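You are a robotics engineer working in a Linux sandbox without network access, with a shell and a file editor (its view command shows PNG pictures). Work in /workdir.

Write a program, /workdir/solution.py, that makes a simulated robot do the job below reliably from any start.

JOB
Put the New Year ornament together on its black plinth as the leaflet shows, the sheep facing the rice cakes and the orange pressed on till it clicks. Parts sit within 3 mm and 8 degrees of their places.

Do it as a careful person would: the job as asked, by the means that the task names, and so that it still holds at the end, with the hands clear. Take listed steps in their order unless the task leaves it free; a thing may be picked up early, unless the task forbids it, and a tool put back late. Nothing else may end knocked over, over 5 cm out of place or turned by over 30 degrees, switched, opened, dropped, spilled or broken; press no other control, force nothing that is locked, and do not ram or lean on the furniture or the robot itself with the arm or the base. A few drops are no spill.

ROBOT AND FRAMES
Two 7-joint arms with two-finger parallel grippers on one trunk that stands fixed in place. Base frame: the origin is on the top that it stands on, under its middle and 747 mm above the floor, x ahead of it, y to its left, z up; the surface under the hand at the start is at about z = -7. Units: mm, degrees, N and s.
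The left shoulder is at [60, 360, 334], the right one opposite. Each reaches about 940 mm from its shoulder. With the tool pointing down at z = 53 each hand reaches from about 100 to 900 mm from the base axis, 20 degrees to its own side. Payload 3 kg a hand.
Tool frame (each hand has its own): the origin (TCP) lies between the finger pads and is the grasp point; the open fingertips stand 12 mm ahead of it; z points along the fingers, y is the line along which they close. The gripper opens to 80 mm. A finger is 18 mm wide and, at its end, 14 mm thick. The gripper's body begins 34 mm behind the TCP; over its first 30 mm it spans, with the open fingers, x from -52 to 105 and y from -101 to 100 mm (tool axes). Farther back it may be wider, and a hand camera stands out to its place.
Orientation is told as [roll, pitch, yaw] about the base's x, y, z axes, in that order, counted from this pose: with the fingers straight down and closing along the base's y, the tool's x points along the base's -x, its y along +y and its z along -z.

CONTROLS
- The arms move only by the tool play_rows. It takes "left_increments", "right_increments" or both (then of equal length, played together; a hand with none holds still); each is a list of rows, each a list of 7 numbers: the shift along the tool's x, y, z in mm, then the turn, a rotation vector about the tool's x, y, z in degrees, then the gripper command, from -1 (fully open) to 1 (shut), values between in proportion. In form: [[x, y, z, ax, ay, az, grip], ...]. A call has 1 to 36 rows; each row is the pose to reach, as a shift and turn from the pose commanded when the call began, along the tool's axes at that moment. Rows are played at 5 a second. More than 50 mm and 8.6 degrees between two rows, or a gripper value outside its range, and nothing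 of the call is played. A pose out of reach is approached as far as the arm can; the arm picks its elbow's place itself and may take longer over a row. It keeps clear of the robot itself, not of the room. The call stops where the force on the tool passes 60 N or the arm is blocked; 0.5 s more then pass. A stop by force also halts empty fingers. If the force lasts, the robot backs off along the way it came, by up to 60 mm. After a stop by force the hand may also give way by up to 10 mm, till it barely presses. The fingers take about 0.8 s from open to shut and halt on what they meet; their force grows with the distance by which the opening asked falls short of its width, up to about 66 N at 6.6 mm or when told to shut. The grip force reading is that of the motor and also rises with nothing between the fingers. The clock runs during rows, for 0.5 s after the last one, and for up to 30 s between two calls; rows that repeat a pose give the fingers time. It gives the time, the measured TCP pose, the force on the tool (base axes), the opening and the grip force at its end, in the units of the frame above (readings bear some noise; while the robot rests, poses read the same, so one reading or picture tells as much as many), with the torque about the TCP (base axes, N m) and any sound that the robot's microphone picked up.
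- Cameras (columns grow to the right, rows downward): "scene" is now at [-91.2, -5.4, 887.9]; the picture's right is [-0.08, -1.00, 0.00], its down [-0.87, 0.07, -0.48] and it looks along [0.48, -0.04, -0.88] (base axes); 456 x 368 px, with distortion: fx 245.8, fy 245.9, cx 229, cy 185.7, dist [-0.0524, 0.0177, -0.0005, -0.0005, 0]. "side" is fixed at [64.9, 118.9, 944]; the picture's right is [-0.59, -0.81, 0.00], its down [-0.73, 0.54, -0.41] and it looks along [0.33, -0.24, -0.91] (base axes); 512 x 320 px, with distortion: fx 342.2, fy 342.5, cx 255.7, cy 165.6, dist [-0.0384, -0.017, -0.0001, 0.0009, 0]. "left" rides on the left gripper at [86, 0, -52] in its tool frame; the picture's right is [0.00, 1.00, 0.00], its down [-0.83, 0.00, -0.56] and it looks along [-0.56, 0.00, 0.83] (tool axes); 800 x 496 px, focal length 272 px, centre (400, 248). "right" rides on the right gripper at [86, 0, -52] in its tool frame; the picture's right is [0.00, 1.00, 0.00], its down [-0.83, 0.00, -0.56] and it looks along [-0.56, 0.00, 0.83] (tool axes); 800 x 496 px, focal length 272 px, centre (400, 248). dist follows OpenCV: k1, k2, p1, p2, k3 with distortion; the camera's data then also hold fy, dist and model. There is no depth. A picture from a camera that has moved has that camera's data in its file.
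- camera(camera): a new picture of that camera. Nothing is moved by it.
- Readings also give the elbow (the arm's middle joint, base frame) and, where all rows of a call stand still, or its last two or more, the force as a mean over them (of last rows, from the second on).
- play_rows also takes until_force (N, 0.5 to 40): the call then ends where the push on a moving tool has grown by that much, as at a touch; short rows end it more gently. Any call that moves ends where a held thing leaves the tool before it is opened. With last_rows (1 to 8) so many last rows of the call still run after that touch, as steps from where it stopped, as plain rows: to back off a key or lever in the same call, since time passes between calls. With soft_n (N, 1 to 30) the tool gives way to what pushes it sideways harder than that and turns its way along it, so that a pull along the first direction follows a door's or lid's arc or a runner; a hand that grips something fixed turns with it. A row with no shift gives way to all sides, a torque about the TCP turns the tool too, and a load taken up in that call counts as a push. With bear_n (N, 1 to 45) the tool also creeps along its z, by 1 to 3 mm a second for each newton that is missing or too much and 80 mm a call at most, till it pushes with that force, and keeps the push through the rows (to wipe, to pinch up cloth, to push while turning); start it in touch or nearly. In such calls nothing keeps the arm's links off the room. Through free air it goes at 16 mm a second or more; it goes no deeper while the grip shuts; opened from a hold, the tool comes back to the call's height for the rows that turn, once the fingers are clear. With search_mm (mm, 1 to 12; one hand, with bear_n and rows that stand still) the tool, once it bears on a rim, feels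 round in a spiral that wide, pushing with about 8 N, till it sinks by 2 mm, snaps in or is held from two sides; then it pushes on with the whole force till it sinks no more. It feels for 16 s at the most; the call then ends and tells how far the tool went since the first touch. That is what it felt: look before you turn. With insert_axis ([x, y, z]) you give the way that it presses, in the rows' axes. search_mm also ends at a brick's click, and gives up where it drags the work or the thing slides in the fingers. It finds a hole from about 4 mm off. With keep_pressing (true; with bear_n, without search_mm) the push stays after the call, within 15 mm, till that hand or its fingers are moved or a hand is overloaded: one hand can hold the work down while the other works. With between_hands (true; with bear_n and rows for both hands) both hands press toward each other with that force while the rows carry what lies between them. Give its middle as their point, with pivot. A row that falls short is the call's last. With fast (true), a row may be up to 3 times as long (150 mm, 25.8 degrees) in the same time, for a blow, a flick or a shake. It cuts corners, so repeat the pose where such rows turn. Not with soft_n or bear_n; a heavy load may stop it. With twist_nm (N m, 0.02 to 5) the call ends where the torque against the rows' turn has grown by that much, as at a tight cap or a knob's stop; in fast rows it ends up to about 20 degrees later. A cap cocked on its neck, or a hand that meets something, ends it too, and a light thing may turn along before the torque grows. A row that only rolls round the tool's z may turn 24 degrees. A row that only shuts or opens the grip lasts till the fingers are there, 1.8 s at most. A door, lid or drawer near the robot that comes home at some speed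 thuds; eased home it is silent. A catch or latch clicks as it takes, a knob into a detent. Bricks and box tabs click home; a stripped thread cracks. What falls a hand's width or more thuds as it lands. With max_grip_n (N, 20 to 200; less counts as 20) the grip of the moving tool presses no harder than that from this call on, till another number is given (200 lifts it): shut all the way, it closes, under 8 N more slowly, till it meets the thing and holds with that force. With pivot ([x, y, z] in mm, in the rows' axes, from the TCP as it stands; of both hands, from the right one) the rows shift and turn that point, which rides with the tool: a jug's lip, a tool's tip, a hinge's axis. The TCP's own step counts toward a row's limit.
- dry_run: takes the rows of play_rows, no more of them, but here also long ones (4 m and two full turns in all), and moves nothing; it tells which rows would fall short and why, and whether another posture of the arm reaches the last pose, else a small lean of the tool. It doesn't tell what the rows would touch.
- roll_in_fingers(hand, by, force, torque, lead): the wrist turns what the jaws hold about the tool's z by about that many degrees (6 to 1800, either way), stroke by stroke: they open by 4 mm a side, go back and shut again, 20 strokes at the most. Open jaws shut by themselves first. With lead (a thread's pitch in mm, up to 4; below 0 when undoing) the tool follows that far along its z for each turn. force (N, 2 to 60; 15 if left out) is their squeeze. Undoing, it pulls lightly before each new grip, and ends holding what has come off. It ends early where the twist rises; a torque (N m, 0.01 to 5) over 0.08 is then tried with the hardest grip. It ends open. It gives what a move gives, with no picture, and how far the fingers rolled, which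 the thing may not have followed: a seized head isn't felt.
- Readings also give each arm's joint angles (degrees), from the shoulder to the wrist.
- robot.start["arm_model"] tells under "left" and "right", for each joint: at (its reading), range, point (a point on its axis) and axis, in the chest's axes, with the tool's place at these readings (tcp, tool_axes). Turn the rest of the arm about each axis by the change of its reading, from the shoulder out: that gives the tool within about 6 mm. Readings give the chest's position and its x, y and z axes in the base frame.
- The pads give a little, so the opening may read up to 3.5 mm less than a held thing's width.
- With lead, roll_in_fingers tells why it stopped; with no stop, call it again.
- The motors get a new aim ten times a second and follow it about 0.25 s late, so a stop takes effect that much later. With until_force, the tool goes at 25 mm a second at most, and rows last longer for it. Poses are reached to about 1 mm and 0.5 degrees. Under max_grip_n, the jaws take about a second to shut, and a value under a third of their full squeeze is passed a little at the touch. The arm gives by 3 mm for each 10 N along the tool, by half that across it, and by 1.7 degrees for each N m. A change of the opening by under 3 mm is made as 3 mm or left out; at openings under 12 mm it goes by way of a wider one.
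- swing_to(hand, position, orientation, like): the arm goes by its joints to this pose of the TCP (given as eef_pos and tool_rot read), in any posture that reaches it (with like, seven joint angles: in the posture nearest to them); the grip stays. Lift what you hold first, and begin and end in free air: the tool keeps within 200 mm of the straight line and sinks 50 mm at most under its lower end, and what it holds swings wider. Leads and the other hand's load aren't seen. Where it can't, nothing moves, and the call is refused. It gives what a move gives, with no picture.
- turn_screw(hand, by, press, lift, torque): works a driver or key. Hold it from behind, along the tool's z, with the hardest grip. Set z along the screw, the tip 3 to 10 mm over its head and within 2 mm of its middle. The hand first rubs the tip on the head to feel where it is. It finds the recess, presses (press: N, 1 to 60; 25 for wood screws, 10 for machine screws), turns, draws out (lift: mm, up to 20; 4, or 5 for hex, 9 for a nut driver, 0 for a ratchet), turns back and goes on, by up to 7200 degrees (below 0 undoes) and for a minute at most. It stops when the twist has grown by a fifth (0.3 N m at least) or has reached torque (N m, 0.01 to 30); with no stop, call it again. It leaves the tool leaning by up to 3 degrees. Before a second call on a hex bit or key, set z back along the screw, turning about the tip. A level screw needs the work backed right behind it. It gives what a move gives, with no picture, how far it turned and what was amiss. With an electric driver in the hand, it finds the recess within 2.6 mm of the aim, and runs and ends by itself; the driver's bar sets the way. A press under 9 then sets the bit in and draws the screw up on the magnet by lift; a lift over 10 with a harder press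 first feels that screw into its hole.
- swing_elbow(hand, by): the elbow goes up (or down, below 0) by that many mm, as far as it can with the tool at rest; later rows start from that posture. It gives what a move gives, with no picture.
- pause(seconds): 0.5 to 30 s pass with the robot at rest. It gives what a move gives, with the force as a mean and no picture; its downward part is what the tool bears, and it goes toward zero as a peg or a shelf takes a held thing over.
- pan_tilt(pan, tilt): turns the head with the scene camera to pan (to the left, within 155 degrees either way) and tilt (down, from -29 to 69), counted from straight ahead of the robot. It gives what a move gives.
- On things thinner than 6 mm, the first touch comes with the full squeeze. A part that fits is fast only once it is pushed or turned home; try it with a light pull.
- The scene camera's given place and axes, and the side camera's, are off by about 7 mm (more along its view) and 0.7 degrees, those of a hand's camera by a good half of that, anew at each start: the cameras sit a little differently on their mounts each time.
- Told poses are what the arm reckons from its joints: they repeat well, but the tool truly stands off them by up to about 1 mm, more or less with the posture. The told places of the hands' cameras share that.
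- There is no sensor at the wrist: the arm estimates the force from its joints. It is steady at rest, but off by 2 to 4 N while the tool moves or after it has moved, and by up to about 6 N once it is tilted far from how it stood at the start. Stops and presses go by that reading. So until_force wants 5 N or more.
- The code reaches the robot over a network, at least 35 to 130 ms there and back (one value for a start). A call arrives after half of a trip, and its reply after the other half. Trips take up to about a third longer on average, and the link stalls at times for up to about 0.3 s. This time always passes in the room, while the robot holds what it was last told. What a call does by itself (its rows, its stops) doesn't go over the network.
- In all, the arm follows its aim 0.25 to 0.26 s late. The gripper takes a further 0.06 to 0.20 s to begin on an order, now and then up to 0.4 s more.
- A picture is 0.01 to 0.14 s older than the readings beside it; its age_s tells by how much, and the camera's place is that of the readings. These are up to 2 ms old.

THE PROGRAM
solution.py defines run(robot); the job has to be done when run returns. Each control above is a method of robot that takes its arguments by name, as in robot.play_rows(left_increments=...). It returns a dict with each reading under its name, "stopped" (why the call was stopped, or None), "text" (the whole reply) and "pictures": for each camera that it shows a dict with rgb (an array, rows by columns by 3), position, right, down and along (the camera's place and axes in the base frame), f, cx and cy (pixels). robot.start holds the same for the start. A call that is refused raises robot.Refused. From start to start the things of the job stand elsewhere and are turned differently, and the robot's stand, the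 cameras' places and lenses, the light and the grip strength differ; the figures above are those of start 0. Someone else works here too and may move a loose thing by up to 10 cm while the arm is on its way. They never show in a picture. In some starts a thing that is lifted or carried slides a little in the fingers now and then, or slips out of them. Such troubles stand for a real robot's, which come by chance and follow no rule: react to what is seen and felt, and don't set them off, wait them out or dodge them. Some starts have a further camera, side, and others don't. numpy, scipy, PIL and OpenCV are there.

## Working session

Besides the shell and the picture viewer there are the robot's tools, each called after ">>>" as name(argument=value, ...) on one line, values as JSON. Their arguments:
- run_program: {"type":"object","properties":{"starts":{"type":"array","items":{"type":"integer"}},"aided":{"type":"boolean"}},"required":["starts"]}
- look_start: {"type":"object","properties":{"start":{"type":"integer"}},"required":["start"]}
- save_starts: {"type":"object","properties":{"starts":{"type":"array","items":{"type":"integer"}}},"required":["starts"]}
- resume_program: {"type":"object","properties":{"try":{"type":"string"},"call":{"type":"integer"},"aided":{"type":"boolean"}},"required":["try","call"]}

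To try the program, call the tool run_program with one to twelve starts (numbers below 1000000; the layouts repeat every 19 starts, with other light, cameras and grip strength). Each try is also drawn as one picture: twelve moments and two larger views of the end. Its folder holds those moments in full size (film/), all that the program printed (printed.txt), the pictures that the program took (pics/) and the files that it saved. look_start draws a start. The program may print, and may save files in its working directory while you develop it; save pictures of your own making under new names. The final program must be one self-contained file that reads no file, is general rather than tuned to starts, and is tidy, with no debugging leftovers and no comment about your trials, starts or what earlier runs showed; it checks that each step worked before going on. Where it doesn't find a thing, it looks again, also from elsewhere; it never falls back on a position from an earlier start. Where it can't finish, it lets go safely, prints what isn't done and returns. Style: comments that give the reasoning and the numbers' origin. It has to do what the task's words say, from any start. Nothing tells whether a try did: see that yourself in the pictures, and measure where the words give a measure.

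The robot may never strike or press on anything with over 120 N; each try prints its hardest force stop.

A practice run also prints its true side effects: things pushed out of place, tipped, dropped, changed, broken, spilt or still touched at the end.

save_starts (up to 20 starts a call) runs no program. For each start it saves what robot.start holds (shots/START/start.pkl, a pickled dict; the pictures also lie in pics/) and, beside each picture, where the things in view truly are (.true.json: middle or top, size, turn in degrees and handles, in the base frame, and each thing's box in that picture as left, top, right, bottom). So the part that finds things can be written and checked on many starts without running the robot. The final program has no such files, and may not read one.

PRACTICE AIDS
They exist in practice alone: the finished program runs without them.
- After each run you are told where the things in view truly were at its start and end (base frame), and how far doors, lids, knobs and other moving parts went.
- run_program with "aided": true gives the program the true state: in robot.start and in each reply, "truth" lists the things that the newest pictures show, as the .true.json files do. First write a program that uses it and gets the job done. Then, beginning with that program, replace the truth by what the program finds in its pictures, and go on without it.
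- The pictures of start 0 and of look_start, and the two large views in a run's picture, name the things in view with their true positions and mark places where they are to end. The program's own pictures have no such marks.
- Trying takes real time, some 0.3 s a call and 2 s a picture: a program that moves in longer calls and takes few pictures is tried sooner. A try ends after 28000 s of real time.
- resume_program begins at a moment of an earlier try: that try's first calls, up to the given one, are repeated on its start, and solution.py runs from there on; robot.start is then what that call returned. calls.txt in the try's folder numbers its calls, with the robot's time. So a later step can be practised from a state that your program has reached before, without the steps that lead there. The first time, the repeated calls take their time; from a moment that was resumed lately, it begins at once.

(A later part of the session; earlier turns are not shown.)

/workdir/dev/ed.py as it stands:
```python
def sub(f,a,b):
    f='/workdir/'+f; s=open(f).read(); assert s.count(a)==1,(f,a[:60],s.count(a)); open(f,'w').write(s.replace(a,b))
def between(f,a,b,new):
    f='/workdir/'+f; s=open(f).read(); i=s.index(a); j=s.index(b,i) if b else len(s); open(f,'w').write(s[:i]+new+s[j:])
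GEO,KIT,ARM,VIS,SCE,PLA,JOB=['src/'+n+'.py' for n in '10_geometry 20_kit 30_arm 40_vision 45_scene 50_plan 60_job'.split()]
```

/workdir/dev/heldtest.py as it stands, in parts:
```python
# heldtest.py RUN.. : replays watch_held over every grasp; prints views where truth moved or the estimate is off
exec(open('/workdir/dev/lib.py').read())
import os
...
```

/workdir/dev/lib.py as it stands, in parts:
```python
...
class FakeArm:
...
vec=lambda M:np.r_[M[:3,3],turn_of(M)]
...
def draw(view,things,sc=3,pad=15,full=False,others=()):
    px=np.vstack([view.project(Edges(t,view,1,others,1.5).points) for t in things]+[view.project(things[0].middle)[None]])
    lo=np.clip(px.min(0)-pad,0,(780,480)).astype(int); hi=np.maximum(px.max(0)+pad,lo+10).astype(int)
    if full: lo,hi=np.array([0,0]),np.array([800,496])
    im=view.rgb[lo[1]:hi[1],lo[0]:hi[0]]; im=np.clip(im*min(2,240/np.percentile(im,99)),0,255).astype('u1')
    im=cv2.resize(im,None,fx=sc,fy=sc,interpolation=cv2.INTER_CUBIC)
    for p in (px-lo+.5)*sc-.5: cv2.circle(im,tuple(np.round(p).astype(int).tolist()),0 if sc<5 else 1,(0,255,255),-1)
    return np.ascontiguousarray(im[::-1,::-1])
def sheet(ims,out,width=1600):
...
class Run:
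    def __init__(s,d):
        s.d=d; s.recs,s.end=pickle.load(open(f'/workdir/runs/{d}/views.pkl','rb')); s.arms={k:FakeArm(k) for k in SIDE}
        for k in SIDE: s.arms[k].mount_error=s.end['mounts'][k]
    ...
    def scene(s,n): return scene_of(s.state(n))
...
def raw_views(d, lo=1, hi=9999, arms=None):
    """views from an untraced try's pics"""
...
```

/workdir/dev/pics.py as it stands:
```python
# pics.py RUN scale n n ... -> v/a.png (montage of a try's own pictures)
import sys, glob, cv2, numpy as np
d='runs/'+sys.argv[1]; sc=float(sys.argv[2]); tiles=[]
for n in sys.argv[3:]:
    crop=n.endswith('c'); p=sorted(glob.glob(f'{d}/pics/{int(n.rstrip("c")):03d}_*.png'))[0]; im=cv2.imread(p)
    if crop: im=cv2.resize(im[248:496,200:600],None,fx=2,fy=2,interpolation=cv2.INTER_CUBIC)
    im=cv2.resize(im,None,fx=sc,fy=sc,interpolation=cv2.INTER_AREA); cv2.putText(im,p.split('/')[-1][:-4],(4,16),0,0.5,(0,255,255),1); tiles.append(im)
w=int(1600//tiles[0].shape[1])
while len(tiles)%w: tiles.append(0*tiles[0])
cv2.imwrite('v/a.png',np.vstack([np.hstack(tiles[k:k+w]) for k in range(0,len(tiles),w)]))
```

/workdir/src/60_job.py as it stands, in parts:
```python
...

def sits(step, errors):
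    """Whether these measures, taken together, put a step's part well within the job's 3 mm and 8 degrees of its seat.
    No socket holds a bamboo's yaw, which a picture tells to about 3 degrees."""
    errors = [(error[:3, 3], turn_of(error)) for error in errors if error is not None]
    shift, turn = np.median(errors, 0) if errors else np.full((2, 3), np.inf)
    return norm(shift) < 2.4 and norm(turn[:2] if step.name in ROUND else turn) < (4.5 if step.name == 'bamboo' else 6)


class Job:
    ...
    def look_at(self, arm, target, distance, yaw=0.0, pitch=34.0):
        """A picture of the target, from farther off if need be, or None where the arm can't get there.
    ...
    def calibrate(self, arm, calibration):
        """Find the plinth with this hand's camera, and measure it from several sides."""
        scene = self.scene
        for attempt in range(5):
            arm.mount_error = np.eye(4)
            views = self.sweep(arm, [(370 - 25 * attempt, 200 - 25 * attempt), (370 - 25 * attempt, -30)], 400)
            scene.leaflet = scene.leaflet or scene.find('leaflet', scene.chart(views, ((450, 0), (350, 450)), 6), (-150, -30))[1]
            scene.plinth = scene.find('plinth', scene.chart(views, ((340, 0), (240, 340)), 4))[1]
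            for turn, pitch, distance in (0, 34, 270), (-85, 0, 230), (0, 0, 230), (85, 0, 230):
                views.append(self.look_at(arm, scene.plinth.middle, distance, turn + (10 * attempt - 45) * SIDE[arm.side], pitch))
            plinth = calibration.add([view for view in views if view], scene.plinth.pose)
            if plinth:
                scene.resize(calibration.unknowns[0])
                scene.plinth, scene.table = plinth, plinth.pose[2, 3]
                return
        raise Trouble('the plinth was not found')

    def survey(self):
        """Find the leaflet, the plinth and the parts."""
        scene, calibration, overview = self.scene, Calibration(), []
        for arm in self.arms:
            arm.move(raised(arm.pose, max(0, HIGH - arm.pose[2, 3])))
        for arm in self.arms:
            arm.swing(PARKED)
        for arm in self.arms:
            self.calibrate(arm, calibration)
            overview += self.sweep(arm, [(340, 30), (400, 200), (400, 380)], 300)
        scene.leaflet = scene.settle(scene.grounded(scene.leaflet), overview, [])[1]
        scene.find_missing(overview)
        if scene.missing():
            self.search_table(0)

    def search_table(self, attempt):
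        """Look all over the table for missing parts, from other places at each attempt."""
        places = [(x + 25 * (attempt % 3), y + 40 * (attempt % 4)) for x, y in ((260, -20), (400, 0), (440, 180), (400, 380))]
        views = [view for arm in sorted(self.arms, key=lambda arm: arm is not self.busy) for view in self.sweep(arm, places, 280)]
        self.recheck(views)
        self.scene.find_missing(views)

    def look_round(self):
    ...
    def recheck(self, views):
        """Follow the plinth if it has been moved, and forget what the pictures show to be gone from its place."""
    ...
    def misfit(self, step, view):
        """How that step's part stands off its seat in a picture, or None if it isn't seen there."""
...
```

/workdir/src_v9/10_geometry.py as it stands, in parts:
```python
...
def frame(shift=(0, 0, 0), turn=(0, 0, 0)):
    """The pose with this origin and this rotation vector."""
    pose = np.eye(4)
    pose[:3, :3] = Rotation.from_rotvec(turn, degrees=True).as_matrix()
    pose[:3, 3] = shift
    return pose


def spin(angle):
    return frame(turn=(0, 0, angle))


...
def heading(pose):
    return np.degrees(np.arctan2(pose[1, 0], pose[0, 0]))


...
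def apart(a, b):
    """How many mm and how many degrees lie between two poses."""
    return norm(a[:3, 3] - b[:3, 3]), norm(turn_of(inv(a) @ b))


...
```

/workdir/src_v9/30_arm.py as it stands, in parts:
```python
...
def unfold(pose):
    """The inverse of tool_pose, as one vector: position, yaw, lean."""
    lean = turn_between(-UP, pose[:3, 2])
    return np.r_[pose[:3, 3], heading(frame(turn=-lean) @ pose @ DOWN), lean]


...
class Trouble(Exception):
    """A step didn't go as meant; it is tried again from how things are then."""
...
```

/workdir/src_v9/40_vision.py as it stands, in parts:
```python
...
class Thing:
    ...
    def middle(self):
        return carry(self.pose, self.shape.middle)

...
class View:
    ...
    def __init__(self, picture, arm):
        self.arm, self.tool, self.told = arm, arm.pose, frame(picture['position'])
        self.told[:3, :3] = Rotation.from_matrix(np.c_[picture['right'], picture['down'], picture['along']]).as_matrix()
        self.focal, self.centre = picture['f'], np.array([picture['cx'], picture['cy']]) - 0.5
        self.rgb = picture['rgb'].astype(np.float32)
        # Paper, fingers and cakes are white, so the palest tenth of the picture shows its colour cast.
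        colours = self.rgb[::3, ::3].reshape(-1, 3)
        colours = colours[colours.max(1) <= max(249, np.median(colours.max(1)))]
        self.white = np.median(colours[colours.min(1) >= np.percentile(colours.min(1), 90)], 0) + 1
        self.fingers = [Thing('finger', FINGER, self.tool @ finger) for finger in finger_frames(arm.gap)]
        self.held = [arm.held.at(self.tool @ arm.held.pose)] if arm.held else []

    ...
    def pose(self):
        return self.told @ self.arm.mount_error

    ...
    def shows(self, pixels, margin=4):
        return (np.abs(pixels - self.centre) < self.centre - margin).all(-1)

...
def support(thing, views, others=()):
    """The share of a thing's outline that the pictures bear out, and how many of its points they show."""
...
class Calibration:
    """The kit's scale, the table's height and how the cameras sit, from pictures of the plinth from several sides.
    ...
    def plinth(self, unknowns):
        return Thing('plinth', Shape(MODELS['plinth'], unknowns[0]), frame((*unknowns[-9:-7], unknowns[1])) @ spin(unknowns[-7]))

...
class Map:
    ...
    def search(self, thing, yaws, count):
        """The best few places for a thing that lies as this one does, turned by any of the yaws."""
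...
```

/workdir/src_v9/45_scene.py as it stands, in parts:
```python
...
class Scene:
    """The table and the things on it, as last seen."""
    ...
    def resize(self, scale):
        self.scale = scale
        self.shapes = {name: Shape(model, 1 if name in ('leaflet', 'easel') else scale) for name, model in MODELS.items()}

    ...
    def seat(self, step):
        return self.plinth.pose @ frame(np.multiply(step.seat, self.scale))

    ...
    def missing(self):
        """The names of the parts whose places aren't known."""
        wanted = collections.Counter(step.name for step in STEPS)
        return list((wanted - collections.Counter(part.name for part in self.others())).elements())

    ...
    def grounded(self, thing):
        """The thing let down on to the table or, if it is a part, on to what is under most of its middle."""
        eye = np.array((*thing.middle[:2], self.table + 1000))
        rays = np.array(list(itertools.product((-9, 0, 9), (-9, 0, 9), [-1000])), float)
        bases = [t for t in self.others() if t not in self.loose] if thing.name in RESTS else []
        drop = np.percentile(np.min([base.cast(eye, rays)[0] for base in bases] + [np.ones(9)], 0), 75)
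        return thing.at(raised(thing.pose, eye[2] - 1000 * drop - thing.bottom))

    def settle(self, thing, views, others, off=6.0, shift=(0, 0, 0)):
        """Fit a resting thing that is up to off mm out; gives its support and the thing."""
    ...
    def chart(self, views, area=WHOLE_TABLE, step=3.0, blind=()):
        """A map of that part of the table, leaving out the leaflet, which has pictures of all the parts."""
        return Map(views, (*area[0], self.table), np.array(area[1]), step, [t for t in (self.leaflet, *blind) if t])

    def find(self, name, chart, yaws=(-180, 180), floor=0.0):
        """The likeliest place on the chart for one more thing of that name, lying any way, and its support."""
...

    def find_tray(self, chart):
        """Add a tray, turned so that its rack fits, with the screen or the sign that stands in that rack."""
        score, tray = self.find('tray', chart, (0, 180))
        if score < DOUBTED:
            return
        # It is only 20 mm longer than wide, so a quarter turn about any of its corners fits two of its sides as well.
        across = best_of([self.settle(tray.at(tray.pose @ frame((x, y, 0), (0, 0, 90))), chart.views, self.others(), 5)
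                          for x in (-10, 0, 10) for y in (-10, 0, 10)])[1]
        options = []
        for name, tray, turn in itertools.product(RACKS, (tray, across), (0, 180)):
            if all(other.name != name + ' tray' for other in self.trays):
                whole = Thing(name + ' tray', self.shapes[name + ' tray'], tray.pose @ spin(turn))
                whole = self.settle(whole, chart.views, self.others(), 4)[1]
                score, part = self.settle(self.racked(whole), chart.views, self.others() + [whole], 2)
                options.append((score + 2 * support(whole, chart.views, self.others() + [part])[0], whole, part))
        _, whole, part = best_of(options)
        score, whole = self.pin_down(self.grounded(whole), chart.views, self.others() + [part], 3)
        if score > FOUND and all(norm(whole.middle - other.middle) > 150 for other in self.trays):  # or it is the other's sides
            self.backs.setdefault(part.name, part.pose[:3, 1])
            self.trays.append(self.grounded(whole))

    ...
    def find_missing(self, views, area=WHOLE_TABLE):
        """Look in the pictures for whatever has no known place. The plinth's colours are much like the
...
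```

```bash
cd /workdir && export OMP_NUM_THREADS=1 OPENBLAS_NUM_THREADS=1 && R=$(cd runs; ls -d 021_* 022_* 041_* 043_* 046_* | while read d; do [ -f $d/views.pkl ] && echo $d; done) && echo $R > /tmp/R.txt && (python3 dev/heldtest.py $R > /tmp/held_base.txt 2>&1 &) ; sleep 5; cat > /tmp/e1.py <<'E'
exec(open('/workdir/dev/ed.py').read())
sub(VIS,"self.rgb = picture['rgb'].astype(np.float32)","self.rgb = picture['rgb'][:-60].astype(np.float32)  # depending on the mount, the last rows show the hand's own body")
sub(VIS,"return (np.abs(pixels - self.centre) < self.centre - margin).all(-1)","return ((margin < pixels) & (pixels < np.subtract(self.rgb.shape[1::-1], 1 + margin))).all(-1)")
E
python3 /tmp/e1.py && python3 dev/heldtest.py $(cat /tmp/R.txt) > /tmp/held_new.txt 2>&1; sleep 10; tail -9 /tmp/held_base.txt; tail -9 /tmp/held_new.txt
```

```text
Still running in the background as job /tmp/bash_jobs.1000/88f553e10529 (pid 16527).
```

```bash
cd /workdir; tail -9 /tmp/held_base.txt | cut -c1-150; tail -9 /tmp/held_new.txt | cut -c1-150; grep -c BAD /tmp/held_base.txt /tmp/held_new.txt
```

```text
6_start115 39 bamboo score 0.61 true [0.1 0.3 8.2] tilt 1 err [ 1.6  0.4 -0.6] est tilt 0 gap 17.3 
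screen 205 score pct [0.29 0.38 0.44 0.51] bad 7
bamboo 421 score pct [0.25 0.44 0.53 0.61] bad 13
large cake 191 score pct [0.08 0.23 0.4  0.5 ] bad 0
small cake 192 score pct [0.19 0.26 0.36 0.46] bad 0
orange 207 score pct [0.18 0.22 0.35 0.44] bad 1
sign 206 score pct [0.44 0.57 0.69 0.76] bad 6
sheep 224 score pct [0.21 0.29 0.36 0.41] bad 2
976.8187532424927
6_start115 39 bamboo score 0.61 true [0.1 0.3 8.2] tilt 1 err [ 1.6  0.4 -0.6] est tilt 0 gap 17.3 
screen 205 score pct [0.19 0.36 0.44 0.51] bad 11
bamboo 421 score pct [0.25 0.44 0.54 0.61] bad 14
large cake 191 score pct [0.12 0.25 0.41 0.51] bad 0
small cake 192 score pct [0.19 0.26 0.37 0.47] bad 0
orange 207 score pct [0.17 0.24 0.36 0.44] bad 1
sign 206 score pct [0.44 0.56 0.68 0.76] bad 6
sheep 224 score pct [0.21 0.29 0.36 0.41] bad 1
956.0877599716187
/tmp/held_base.txt:29
/tmp/held_new.txt:33
```

```bash
cd /workdir && export OMP_NUM_THREADS=1 OPENBLAS_NUM_THREADS=1 && cat > /tmp/e2.py <<'E'
exec(open('/workdir/dev/ed.py').read())
sub(VIS,"""        self.rgb = picture['rgb'][:-60].astype(np.float32)  # depending on the mount, the last rows show the hand's own body
""","""        # Up to 55 rows at the bottom show the hand's white body, depending on the mount; only a held part needs them.
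        self.rgb = picture['rgb'][:None if arm.held else -60].astype(np.float32)
""")
sub(SCE,'''    def find_tray(self, chart):
''','''    def find_leaflet(self, views):
        """Measure the leaflet, looking for it if it isn't where it was thought to be; True if the pictures show it."""
        score, leaflet = self.settle(self.grounded(self.leaflet), views, []) if self.leaflet else (0, None)
        if score < FOUND:
            score, leaflet = self.find('leaflet', Map(views, (450, 0, self.table), np.array((350, 450)), 6), (-150, -30))
        if score > FOUND:
            self.leaflet = leaflet
        return score > FOUND

    def find_tray(self, chart):
''')
sub(JOB,'''            scene.leaflet = scene.leaflet or scene.find('leaflet', scene.chart(views, ((450, 0), (350, 450)), 6), (-150, -30))[1]
            scene.plinth = scene.find('plinth', scene.chart(views, ((340, 0), (240, 340)), 4))[1]
            for turn, pitch, distance in (0, 34, 270), (-85, 0, 230), (0, 0, 230), (85, 0, 230):
                views.append(self.look_at(arm, scene.plinth.middle, distance, turn + (10 * attempt - 45) * SIDE[arm.side], pitch))
''','''            if not (scene.leaflet or scene.find_leaflet(views)):
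                continue
            scene.plinth = scene.find('plinth', scene.chart(views, ((310, 0), (270, 340)), 4))[1]
            target = max(scene.plinth.middle[0], 200 + 20 * attempt), scene.plinth.middle[1]  # nearer, the head's pole is in the way
            for turn, pitch, distance in (0, 34, 270), (-85, 0, 230), (0, 0, 230), (85, 0, 230):
                views.append(self.look_at(arm, target, distance, turn + (10 * attempt - 45) * SIDE[arm.side], pitch))
''')
sub(JOB,"""        raise Trouble('the plinth was not found')""","""        raise Trouble(f'the {"plinth" if scene.leaflet else "leaflet"} was not found')""")
sub(JOB,'''        scene.leaflet = scene.settle(scene.grounded(scene.leaflet), overview, [])[1]
        scene.find_missing(overview)
        if scene.missing():
''','''        if scene.find_leaflet(overview):
            scene.find_missing(overview)
        if scene.missing():
''')
sub(JOB,'''        self.recheck(views)
        self.scene.find_missing(views)
''','''        self.scene.find_leaflet(views)
        self.recheck(views)
        self.scene.find_missing(views)
''')
E
python3 /tmp/e2.py && cat > dev/leaftest.py <<'E'
# first two views of each try: leaflet and plinth found?
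exec(open('/workdir/dev/lib.py').read())
import os
done=set(); k=int(sys.argv[1])
for d in sorted(os.listdir('/workdir/runs'))[::-1]:
    s=int(d.split('start')[1])
    if s in done or s%2!=k or int(d[:3])<19: continue
    V=raw_views(d,1,22)
    if len(V)<2 or V[0].pose[2,3]<380 or V[1].pose[2,3]<380: continue
    done.add(s); sc=Scene(); ok=sc.find_leaflet(V[:2]); sp,p=sc.find('plinth', sc.chart(V[:2], ((310, 0), (270, 340)), 4))
    print(s%19,s,ok and '%.2f %.0f %.0f %.0f'%(support(sc.leaflet,V[:2])[0],*sc.leaflet.pose[:2,3],heading(sc.leaflet.pose)) or '0 0 0 0','%.2f %.0f %.0f %.0f'%(sp,*p.pose[:2,3],heading(p.pose)),flush=True)
E
(python3 dev/leaftest.py 0 > /tmp/l0.txt 2>&1 &); python3 dev/leaftest.py 1 > /tmp/l1.txt 2>&1; sleep 15; python3 - <<'E'
import numpy as np
A=np.vstack([np.loadtxt('/tmp/l0.txt'),np.loadtxt('/tmp/l1.txt')]); np.set_printoptions(suppress=True,precision=2,linewidth=150)
print(len(A),'leaflet score',np.percentile(A[:,2],[0,5,50]),'plinth',np.percentile(A[:,6],[0,5,50]))
for l in range(19):
    B=A[A[:,0]==l]; m=np.median(B,0); e=np.abs(B-m); e[:,9]=np.abs((e[:,9]+180)%360-180)
    for b,x in zip(B,e):
        if x[[3,4,7,8]].max()>18 or x[[5,9]].max()>3: print(b,m[[3,4,5,7,8,9]])
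E
```

```text
111 leaflet score [0.5  0.55 0.78] plinth [0.21 0.28 0.42]
[   8.    103.      0.5   620.    229.   -104.      0.41  287.     69.   -160.  ] [ 572.5   71.  -104.   284.5   73.5 -159. ]
```

```bash
cd /workdir && export OMP_NUM_THREADS=1 OPENBLAS_NUM_THREADS=1 && cat > /tmp/leaf2.py <<'E'
exec(open('/workdir/dev/lib.py').read())
V=raw_views('044_start103',1,22)[:2]; sc=Scene(); sc.find_leaflet(V); l=sc.leaflet
T=l.at(frame((572,70,sc.table))@spin(-104)); s,t=sc.settle(T,V,[],12); print(s,vec(t.pose),support(t,V),support(l,V))
ch=Map(V,(450,0,sc.table),np.array((350,450)),6); th=sc.new('leaflet')
for g in ch.search(th,np.arange(-150,-30,2.45),14): s,f=sc.settle(sc.grounded(g),V,[],12); print(g.pose[:2,3].round(),round(heading(g.pose)),round(s,2),f.pose[:2,3].round())
sheet([draw(v,[x],1,full=True) for x in (l,t) for v in V],'/workdir/v/a.png')
E
python3 /tmp/leaf2.py
```

```text
0.4215838856581 [ 569.7    66.99   -4.98   -0.11    0.01 -103.87] (np.float64(0.4215838856581), np.float64(248.0)) (np.float64(0.4996225172840807), np.float64(180.0))
[576.  67.] -103 0.44 [579.  67.]
[600. 150.] -106 0.36 [601. 148.]
[552. -36.] -106 0.35 [553. -39.]
[ 259. -214.] -101 0.12 [ 260. -216.]
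[ 615. -198.] -54 0.1 [ 616. -198.]
[618. 235.] -103 0.45 [621. 231.]
[660.  59.] -108 0.1 [659.  59.]
[ 522. -127.] -108 0.12 [ 524. -128.]
[ 283. -106.] -101 0.1 [ 283. -105.]
[ 259. -326.] -96 0.08 [ 259. -323.]
[ 479. -218.] -113 0.1 [ 478. -220.]
[422. -36.] -150 0.1 [422. -36.]
[282. 265.] -72 0.04 [281. 265.]
[470. 132.] -150 0.05 [471. 132.]
```

View /workdir/v/a.png

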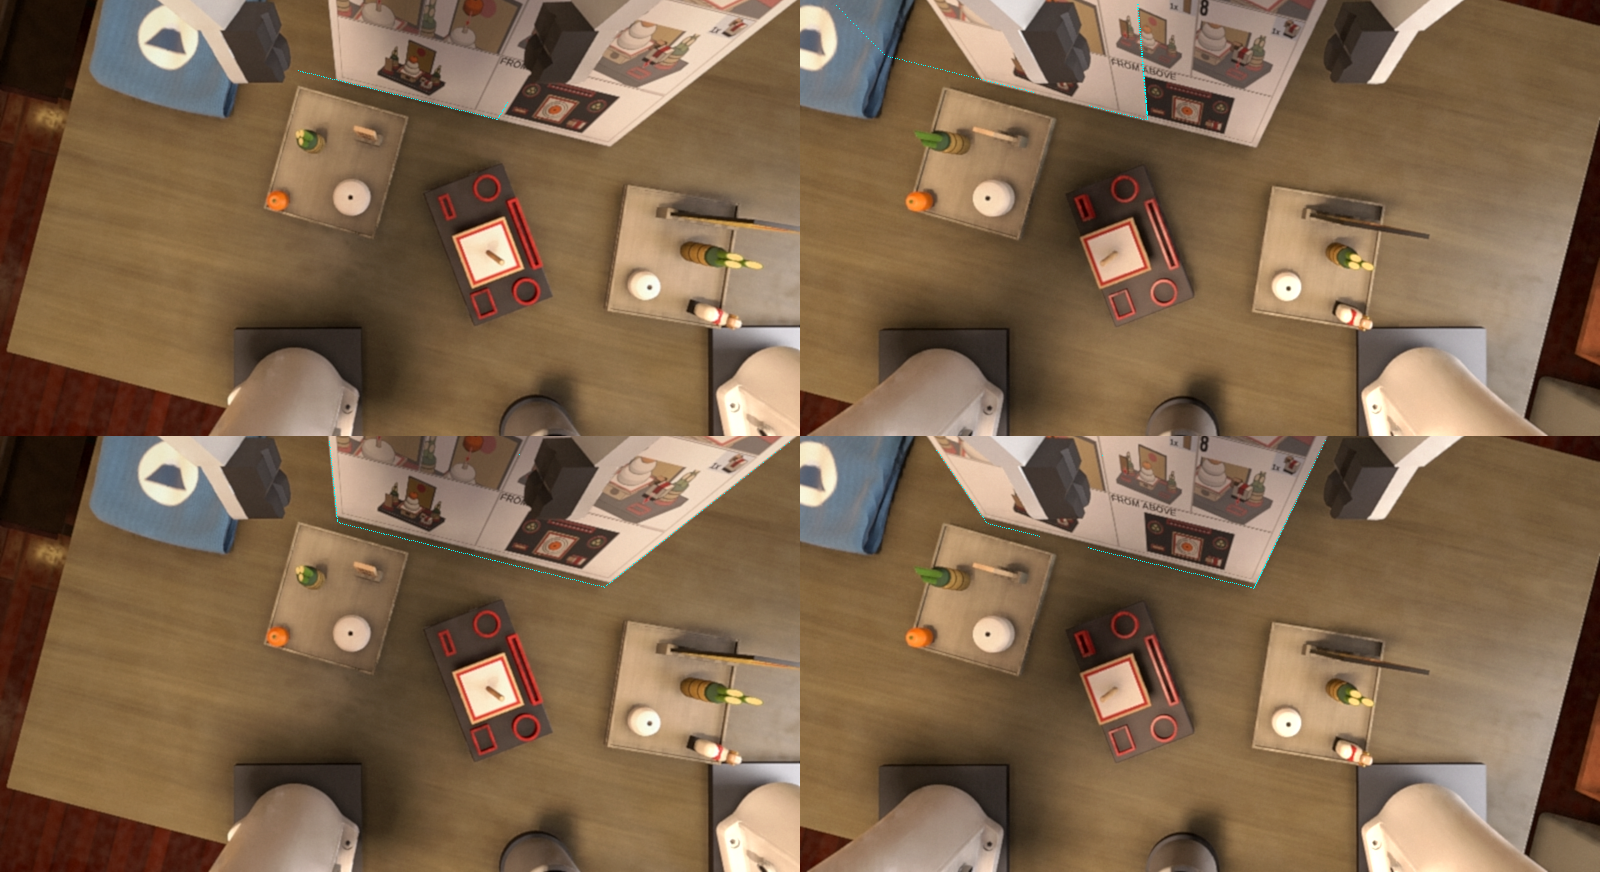

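```bash
cd /workdir && export OMP_NUM_THREADS=1 OPENBLAS_NUM_THREADS=1 && cat dev/ed.py && cat > /tmp/e3.py <<'E'
exec(open('/workdir/dev/ed.py').read())
s=open(SCE).read(); a=s.index('    def find_leaflet'); b=s.index('    def find_tray')
open(SCE,'w').write(s[:a]+'''    def find_leaflet(self, views, depth=0.6):
        """Look for the leaflet with cameras that may be that far off in depth; True if it is seen. Slid along its foot it
        still fits in part, so what counts is not the share of its outline that is borne out but the length."""
        chart = Map(views, (450, 0, self.table), np.array((350, 450)), 6)
        guesses = chart.search(self.new('leaflet'), np.arange(-150, -30, 2.5), 8) + [self.leaflet]
        fits = [fit(self.grounded(guess), views, (12, 12, depth, 0.3, 0.3, 3), 9) for guess in guesses if guess]
        score, leaflet = max(fits, key=lambda found: np.prod(support(found[1], views)))
        if score > FOUND:
            self.leaflet = self.grounded(leaflet)
        return score > FOUND

'''+s[b:])
sub(JOB,"scene.find_leaflet(views)):","scene.find_leaflet(views, 10)):")
E
python3 /tmp/e3.py && cat > dev/leaftest.py <<'E'
# leaflet from the first two views, then from the overview (calibrated mounts where traced)
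exec(open('/workdir/dev/lib.py').read())
import os
done=set(); k=int(sys.argv[1]); _max=max; last=[]
def max(*a,**kw):
    if 'key' in kw and sys._getframe(1).f_code.co_name=='find_leaflet':
        r=_max(*a,**kw); last[:]=[r[0],_max(kw['key'](f) for f in a[0] if apart(f[1].pose,r[1].pose)[0]>25)/kw['key'](r)]
    return _max(*a,**kw)
for d in sorted(os.listdir('/workdir/runs'))[::-1]:
    s=int(d.split('start')[1])
    if s in done and d[:3]!='045' or s%2!=k or int(d[:3])<19: continue
    V=raw_views(d,1,104)
    if len(V)<2 or V[0].pose[2,3]<380 or V[1].pose[2,3]<380: continue
    done.add(s); sc=Scene(); f=lambda:'%.2f %.2f %.0f %.0f %.0f'%(*last,*sc.leaflet.pose[:2,3],heading(sc.leaflet.pose))
    assert sc.find_leaflet(V[:2],10); a=f(); depth=10
    O=[v for v in V if abs(v.pose[2,3]-315)<16 and v.pose[2,2]<-.99 and abs(unfold(v.tool)[3])<3]
    if os.path.exists(f'runs/{d}/views.pkl'):
        e=Run(d).end; sc.table=e['table']; depth=.6
        for v in V: v.arm.mount_error=e['mounts'][v.arm.side]
    if len(O)>2: sc.leaflet=None; assert sc.find_leaflet(O,depth),d
    print(s%19,s,a,f(),flush=True)
E
(python3 dev/leaftest.py 0 > /tmp/l0.txt 2>&1 &); python3 dev/leaftest.py 1 > /tmp/l1.txt 2>&1; sleep 20; cat > /tmp/lsum.py <<'E'
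import numpy as np
A=np.vstack([np.loadtxt('/tmp/l0.txt'),np.loadtxt('/tmp/l1.txt')]); np.set_printoptions(suppress=True,precision=2,linewidth=150)
print(len(A),'score',np.percentile(A[:,[2,7]],[0,5,50],axis=0).T,'rival',np.percentile(A[:,[3,8]],[100,95,50],axis=0).T)
for l in range(19):
    B=A[A[:,0]==l]; m=np.median(B,0); e=np.abs(B-m)
    for b,x in zip(B,e):
        if x[[4,5]].max()>14 or x[[9,10]].max()>8 or x[[6,11]].max()>2: print(b,m[9:])
E
python3 /tmp/lsum.py
```

```text
def sub(f,a,b):
    f='/workdir/'+f; s=open(f).read(); assert s.count(a)==1,(f,a[:60],s.count(a)); open(f,'w').write(s.replace(a,b))
def between(f,a,b,new):
    f='/workdir/'+f; s=open(f).read(); i=s.index(a); j=s.index(b,i) if b else len(s); open(f,'w').write(s[:i]+new+s[j:])
GEO,KIT,ARM,VIS,SCE,PLA,JOB=['src/'+n+'.py' for n in '10_geometry 20_kit 30_arm 40_vision 45_scene 50_plan 60_job'.split()]Traceback (most recent call last):
  File "/tmp/lsum.py", line 2, in <module>
    A=np.vstack([np.loadtxt('/tmp/l0.txt'),np.loadtxt('/tmp/l1.txt')]); np.set_printoptions(suppress=True,precision=2,linewidth=150)
                 ~~~~~~~~~~^^^^^^^^^^^^^^^
    arr = _read(fname, dtype=dtype, comment=comment, delimiter=delimiter,
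                converters=converters, skiplines=skiprows, usecols=usecols,
                unpack=unpack, ndmin=ndmin, encoding=encoding,
                max_rows=max_rows, quote=quotechar)
    arr = _load_from_filelike(
        data, delimiter=delimiter, comment=comment, quote=quote,
    ...<3 lines>...
        encoding=encoding, filelike=filelike,
        byte_converters=byte_converters)
ValueError: the number of columns changed from 12 to 5 at row 2; use `usecols` to select a subset and avoid this error
```

```bash
cd /workdir; tail -12 /tmp/l0.txt | cut -c1-170; wc -l /tmp/l0.txt /tmp/l1.txt
```

```text
6 120 0.80 0.63 592 3 -79 0.58 0.85 591 11 -79
Traceback (most recent call last):
  File "/workdir/dev/leaftest.py", line 20, in <module>
    if len(O)>2: sc.leaflet=None; assert sc.find_leaflet(O,depth),d
                                         ~~~~~~~~~~~~~~~^^^^^^^^^
AssertionError: 045_start118
  6 /tmp/l0.txt
  8 /tmp/l1.txt
 14 total
```

```bash
cd /workdir && export OMP_NUM_THREADS=1 OPENBLAS_NUM_THREADS=1 && cat > /tmp/leaf2.py <<'E'
exec(open('/workdir/dev/lib.py').read())
V=raw_views('045_start118',1,104); O=[v for v in V if abs(v.pose[2,3]-315)<16 and v.pose[2,2]<-.99 and abs(unfold(v.tool)[3])<3]; sc=Scene(); print([v.n for v in O])
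T=sc.new('leaflet').at(frame((569,-64,sc.table))@spin(-101)); s,t=fit(T,O,(12,12,10,.3,.3,3),9); print(s,vec(t.pose),support(t,O))
ch=Map(O,(450,0,sc.table),np.array((350,450)),6); th=sc.new('leaflet')
for g in ch.search(th,np.arange(-150,-30,2.5),8): s,f=fit(sc.grounded(g),O,(12,12,10,.3,.3,3),9); print(g.pose[:2,3].round(),round(heading(g.pose)),round(s,2),f.pose[:2,3].round())
sheet([cv2.resize(draw(v,[t],1,full=True),None,fx=.66,fy=.66,interpolation=cv2.INTER_AREA) for v in O],'/workdir/v/a.png')
E
python3 /tmp/leaf2.py
```

```text
[42, 46, 49, 91, 94, 97]
0.35405956409737754 [ 568.98  -65.93   -4.9    -0.12    0.03 -101.86] (np.float64(0.35405956409737754), np.float64(546.3333333333333))
[571. -64.] -100 0.25 [571. -63.]
[589.  32.] -100 0.15 [588.  32.]
[ 553. -154.] -100 0.19 [ 552. -154.]
[601. 116.] -100 0.18 [601. 115.]
[385. 165.] -98 0.16 [385. 162.]
[ 541. -244.] -100 0.14 [ 542. -244.]
[ 295. -167.] -88 0.07 [ 297. -168.]
[441. -12.] -32 0.06 [441. -12.]
```

View /workdir/v/a.png

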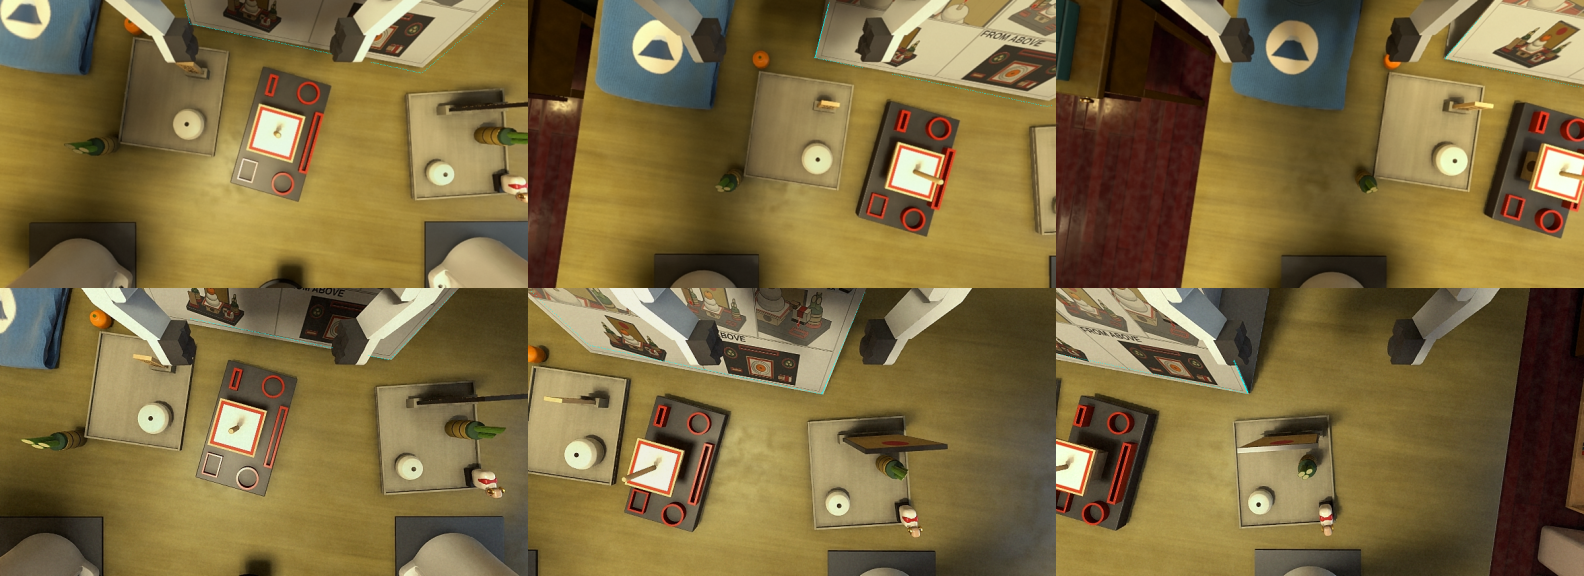

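```bash
cd /workdir && export OMP_NUM_THREADS=1 OPENBLAS_NUM_THREADS=1 && python3 - <<'E'
s=open('dev/leaftest.py').read()
s=s.replace("""    if len(O)>2: sc.leaflet=None; assert sc.find_leaflet(O,depth),d""","""    else:
        cal=Calibration(); ok=[]
        for side in SIDE:
            vs=[v for v in V if v.arm.side==side and v not in O][:6]
            if len(vs)<4: break
            sc.plinth=sc.find('plinth', sc.chart(vs[:2], ((310, 0), (270, 340)), 4))[1]
            p=cal.add(vs,sc.plinth.pose)
            if not p: print(d,side,'no calibration',[v.n for v in vs],file=sys.stderr); break
            sc.resize(cal.unknowns[0]); sc.plinth,sc.table=p,p.pose[2,3]; ok.append(side)
        O=[v for v in O if v.arm.side in ok]
    if len(O)>2: sc.leaflet=None; assert sc.find_leaflet(O),d""")
open('dev/leaftest.py','w').write(s)
E
(python3 dev/leaftest.py 0 > /tmp/l0.txt 2>/tmp/l0.err &); python3 dev/leaftest.py 1 > /tmp/l1.txt 2>/tmp/l1.err; while pgrep -f leaftest.p[y] >/dev/null; do sleep 3; done; cat /tmp/l?.err; python3 /tmp/lsum.py
```

```text
Still running in the background as job /tmp/bash_jobs.1000/71488713c3a0 (pid 16933).
```

```bash
cd /workdir && export OMP_NUM_THREADS=1 OPENBLAS_NUM_THREADS=1; wc -l /tmp/l?.txt; pgrep -af leaftest | cut -c1-80; L=$(ls runs/045_start113/pics/*.png | sed 's/.*\///;s/_.*//' | tail -24 | head -20); echo $L; python3 dev/pics.py 045_start113 0.5 $L
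```

```text
  34 /tmp/l0.txt
  34 /tmp/l1.txt
  68 total
419 425 429 431 433 440 446 451 456 462 467 472 475 478 489 491 493 501 505 507
```

View /workdir/v/a.png

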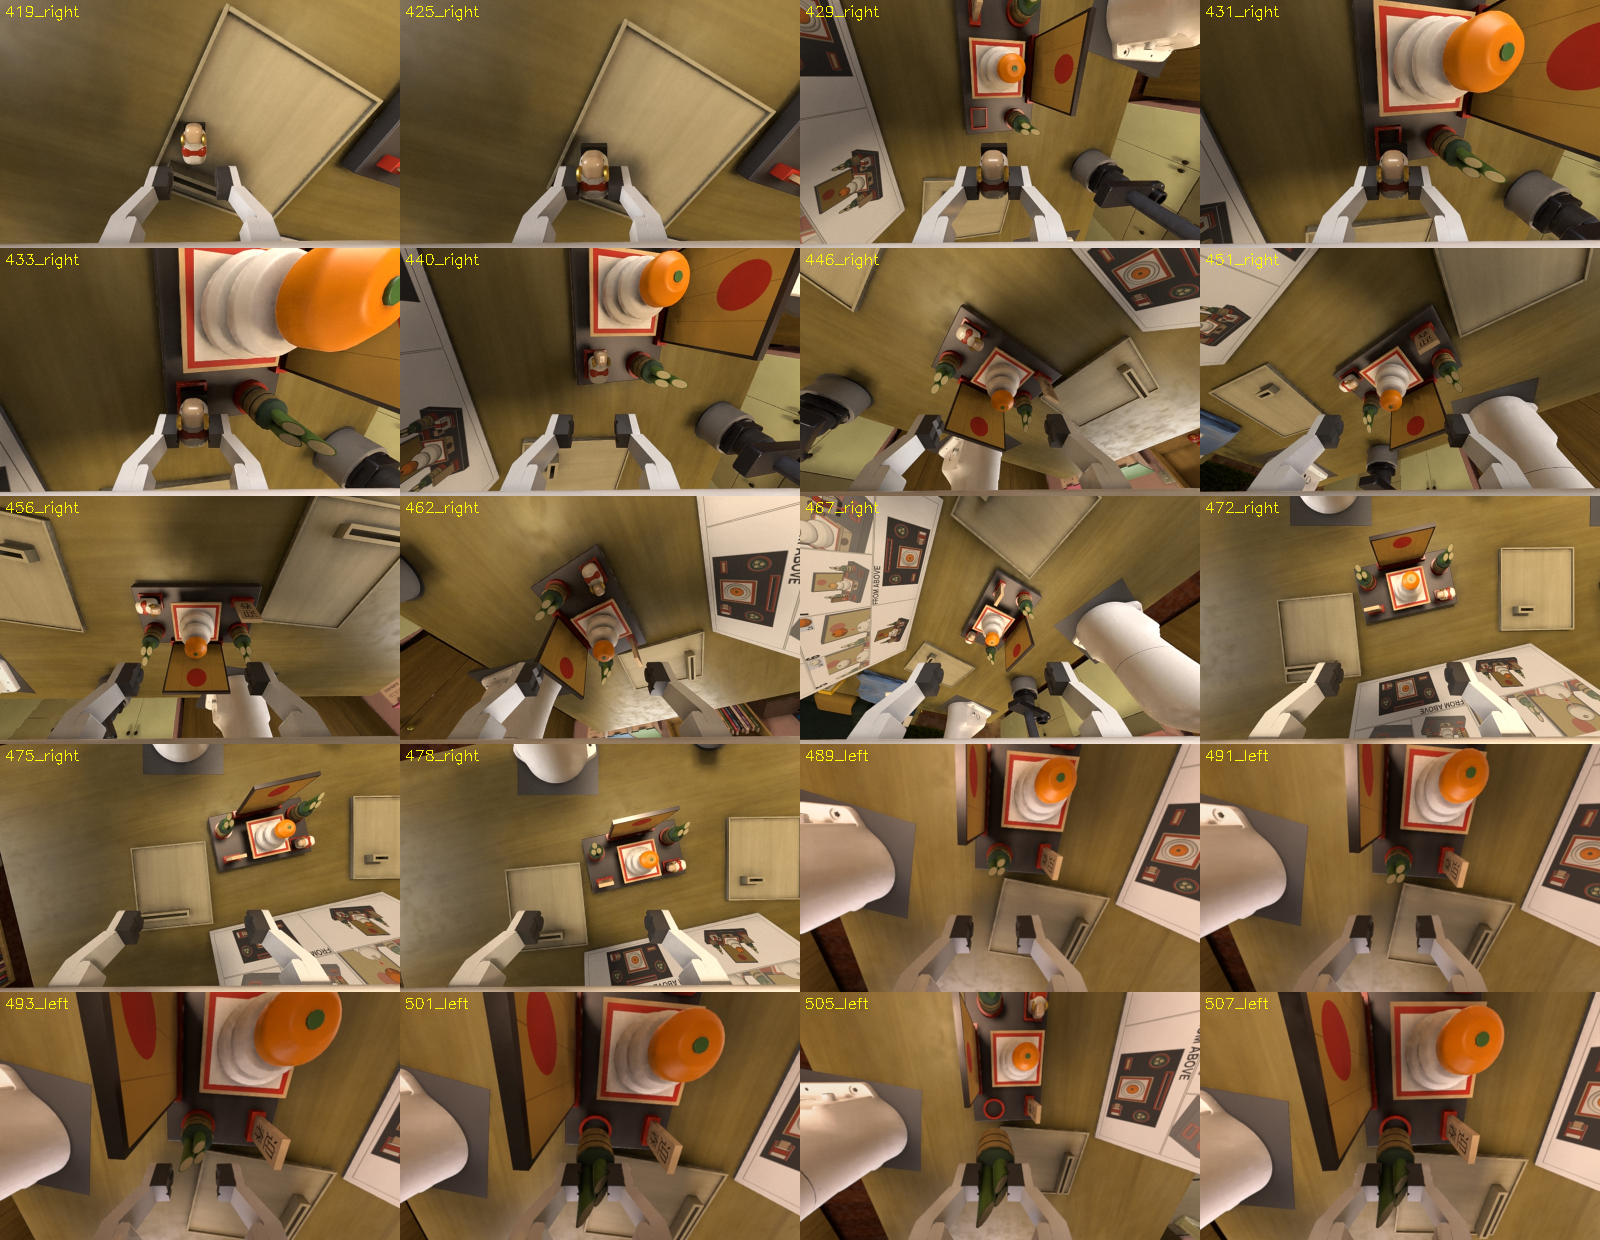

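```bash
cd /workdir && export OMP_NUM_THREADS=1 OPENBLAS_NUM_THREADS=1; cat >> dev/lib.py <<'E'
def raw_calibrated(d):
    arms={s:FakeArm(s) for s in SIDE}; V=raw_views(d,1,130,arms); sc=Scene(); cal=Calibration(); sc.find_leaflet(V[:2],10)
    for side in SIDE:
        vs=[v for v in V if v.arm.side==side]
        for k in [k for k in range(len(vs)-1) if vs[k].pose[2,3]>400 and vs[k+1].pose[2,3]>400]:
            arms[side].mount_error=np.eye(4)
            p=cal.add(vs[k:k+6],sc.find('plinth', sc.chart(vs[k:k+2], ((310, 0), (270, 340)), 4))[1].pose)
            if p: break
        sc.resize(cal.unknowns[0]); sc.plinth,sc.table=p,p.pose[2,3]; print(d,side,vs[k].n,vec(p.pose))
    return sc,arms
E
cat > /tmp/i113.py <<'E'
exec(open('/workdir/dev/lib.py').read())
for d in '044_start105','045_start120': raw_calibrated(d)
d='045_start113'; sc,arms=raw_calibrated(d); sc.plinth.pose=frame((304,-183,sc.table))@spin(102)
for st in STEPS: sc.placed[st]=sc.new(st.name).at(sc.seat(st))
J=Job.__new__(Job); J.scene=sc
for v in raw_views(d,446,478,arms)+raw_views(d,508,999,arms):
    print(v.n,[None if e is None else vec(e).round(1) for e in (J.misfit(st,v) for st in STEPS[1:3])])
E
python3 /tmp/i113.py
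```

```text
044_start105 left 47 [ 164.23 -104.8    -8.64    0.      0.    -77.33]
044_start105 right 83 [ 163.29 -104.34   -8.45    0.      0.    -77.35]
045_start120 left 43 [ 182.75  -70.91   -2.77   -0.     -0.   -104.68]
045_start120 right 87 [ 182.44  -70.71   -3.4    -0.     -0.   -104.72]
045_start113 left 42 [ 303.64 -181.84   -0.5     0.      0.    102.12]
045_start113 right 91 [ 303.56 -182.19   -0.36    0.      0.    102.28]
446 [array([-0.1,  0.1,  0.2, -0.1,  0.2,  5.9]), array([-0.1,  0.1,  0.3, -0.1, -0.2, -0.9])]
451 [array([-0.1,  0.1,  0.4,  0.1,  0. ,  4.8]), array([ 0.2, -0. ,  0.7,  0.2, -0.6, -2.5])]
456 [array([-0.3,  0. ,  0.6, -0.2,  0.2,  5.6]), array([-0. ,  0.1,  0.6,  0.3, -0.4, -1.3])]
462 [array([-0. ,  0.2, -0.6, -0.4, -0.7,  4.8]), array([-0. , -0.1,  0.2, -0.3, -0. ,  0.4])]
467 [array([-0. ,  0.1, -0. , -0. , -0. ,  4.4]), array([ 0.1,  0. ,  0.2, -0.2, -0.2, -0.3])]
472 [array([-0.4,  0.2,  0.4, -0.1,  0.3,  5.9]), array([ 0.1,  0.1, -0.1, -0. , -0.1, -2.4])]
475 [array([-0.1, -0. , -0.3, -0.3,  0.3,  4.5]), array([ 0.1,  0.1,  0. , -0.1,  0.1, -0.2])]
478 [array([-0.2, -0.1, -0.8, -0.3,  0.2,  4.3]), array([ 0.1,  0.2, -0.1, -0. , -0. , -0.9])]
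509 [None, None]
516 [array([-0.3, -0.1,  0.5,  0.1,  0.4,  1.9]), None]
521 [array([-0.1,  0. , -0. , -0.7, -0.2,  2.3]), array([ 0.2,  0.2,  0.6,  0.1, -0.2, -1.3])]
526 [array([0.2, 0. , 0.4, 0.3, 0. , 0.7]), array([ 0.1,  0. ,  0.6,  0.1, -0.1, -3. ])]
```

```bash
cd /workdir; cat /tmp/bash_jobs.1000/71488713c3a0/stdout | cut -c1-200; cat > /tmp/e4.py <<'E'
exec(open('/workdir/dev/ed.py').read())
sub(JOB,'''def sits(step, errors):
    """Whether these measures, taken together, put a step's part well within the job's 3 mm and 8 degrees of its seat.
    No socket holds a bamboo's yaw, which a picture tells to about 3 degrees."""
''','''def sits(step, errors):
    """Whether these measures, taken together, put a step's part well within the job's 3 mm and 8 degrees of its seat.
    No socket holds a bamboo's yaw, which one picture tells to about 3 degrees, and three to half of that."""
''')
sub(JOB,'''    return norm(shift) < 2.4 and norm(turn[:2] if step.name in ROUND else turn) < (4.5 if step.name == 'bamboo' else 6)
''','''    limit = 4.5 if step.name == 'bamboo' and len(errors) < 3 else 6
    return norm(shift) < 2.4 and norm(turn[:2] if step.name in ROUND else turn) < limit
''')
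E
cat dev/sitstest.py
```

```text
045_start120 left no calibration [14, 18, 22, 27, 33, 38]
045_start115 left no calibration [14, 17, 21, 28, 34, 39]
045_start113 left no calibration [14, 17, 21, 26, 32, 37]
044_start105 left no calibration [14, 18, 22, 27, 33, 42]
Traceback (most recent call last):
  File "/workdir/dev/leaftest.py", line 30, in <module>
    if len(O)>2: sc.leaflet=None; assert sc.find_leaflet(O),d
                                         ~~~~~~~~~~~~~~~^^^
AssertionError: 021_start41
105 score [[0.51 0.57 0.85]
 [0.38 0.48 0.79]] rival [[0.91 0.83 0.54]
 [0.99 0.84 0.58]]
[  3.    98.     0.87   0.49 522.   -64.   -86.     0.75   0.54 520.   -72.   -86.  ] [514.  20. -86.]
[  3.     3.     0.92   0.43 523.   -67.   -86.     0.5    0.81 520.   -64.   -86.  ] [514.  20. -86.]
[   8.      8.      0.88    0.45  566.     73.   -103.      0.41    0.99  551.    -16.   -104.  ] [ 574.   71. -104.]
[ 13.    32.     0.92   0.56 570.   -65.   -88.     0.48   0.98 561.    26.   -88.  ] [565. -67. -88.]
[ 18.    56.     0.61   0.88 580.   -61.   -78.     0.63   0.78 577.   -72.   -78.  ] [577. -72. -77.]
# sitstest.py RUN.. : misfit yaw of bamboo in every view where sits() was called
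exec(open('/workdir/dev/lib.py').read())
for d in sys.argv[1:]:
    R=Run(d); tr=open(f'/workdir/runs/{d}/trace.txt').read(); ns=sorted(set(map(int,re.findall(r'= sits bamboo view(\d+)',tr)))); out={1:[],2:[]}
    for n in ns:
        job=Job.__new__(Job); job.scene=R.scene(n); v=R.view(n)
        for k in 1,2:
            if STEPS[k] in job.scene.placed:
                e=job.misfit(STEPS[k],v); out[k].append('None' if e is None else '%.0f/%.0f'%(turn_of(e)[2],angle_between(e[:3,2],UP)))
    print(d,*out[1],'|',*out[2],flush=True)
```

```bash
cd /workdir && export OMP_NUM_THREADS=1 OPENBLAS_NUM_THREADS=1 && grep -h "^3 " /tmp/l?.txt; cat > /tmp/leaf2.py <<'E'
exec(open('/workdir/dev/lib.py').read())
ims=[]
for d in '021_start41','041_start79','020_start32':
    V=raw_views(d,1,104); O=[v for v in V if abs(v.pose[2,3]-315)<16 and v.pose[2,2]<-.99 and abs(unfold(v.tool)[3])<3]; sc=Scene(); sc.find_leaflet(V[:2],10); print([v.n for v in O])
    e=Run(d).end; sc.table=e['table']
    for v in V: v.arm.mount_error=e['mounts'][v.arm.side]
    ch=Map(O,(450,0,sc.table),np.array((350,450)),6); th=sc.new('leaflet')
    for g in ch.search(th,np.arange(-150,-30,2.5),4)+[sc.leaflet]: s,f=fit(sc.grounded(g),O,(12,12,.6,.3,.3,3),9); print(g.pose[:2,3].round(),round(heading(g.pose)),round(s,2),f.pose[:2,3].round(),round(np.prod(support(f,O))))
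    ims+=[cv2.resize(draw(v,[f],1,full=True),None,fx=.66,fy=.66,interpolation=cv2.INTER_AREA) for v in O]
sheet(ims[:6],'/workdir/v/a.png')
E
python3 /tmp/leaf2.py
```

```text
3 98 0.87 0.49 522 -64 -86 0.75 0.54 520 -72 -86
3 60 0.93 0.43 521 -77 -86 0.42 0.85 514 21 -86
3 117 0.83 0.48 515 -72 -86 0.38 0.95 514 20 -86
3 79 0.91 0.44 520 -74 -86 0.40 0.84 514 20 -86
3 3 0.92 0.43 523 -67 -86 0.50 0.81 520 -64 -86
[45, 49, 52]
[523. -65.] -88 0.3 [522. -63.] 99
[ 511. -212.] -95 0.17 [ 511. -214.] 40
[265. 254.] -85 0.19 [268. 255.] 78
[517.  18.] -90 0.17 [516.  20.] 63
[518. -76.] -86 0.61 [520. -74.] 190
[46, 50, 53, 91, 94, 97]
[523. -65.] -88 0.36 [522. -63.] 235
[517.  19.] -88 0.4 [514.  20.] 280
[ 529. -161.] -88 0.22 [ 528. -160.] 148
[505. 111.] -82 0.19 [507. 109.] 129
[520. -74.] -86 0.82 [520. -72.] 504
[42, 46, 49, 91, 94, 97]
[565. -60.] -90 0.48 [566. -58.] 258
[559.  25.] -88 0.48 [561.  26.] 262
[ 571. -161.] -88 0.44 [ 569. -162.] 233
[559. 110.] -85 0.24 [559. 109.] 152
[570. -65.] -88 0.41 [570. -64.] 221
```

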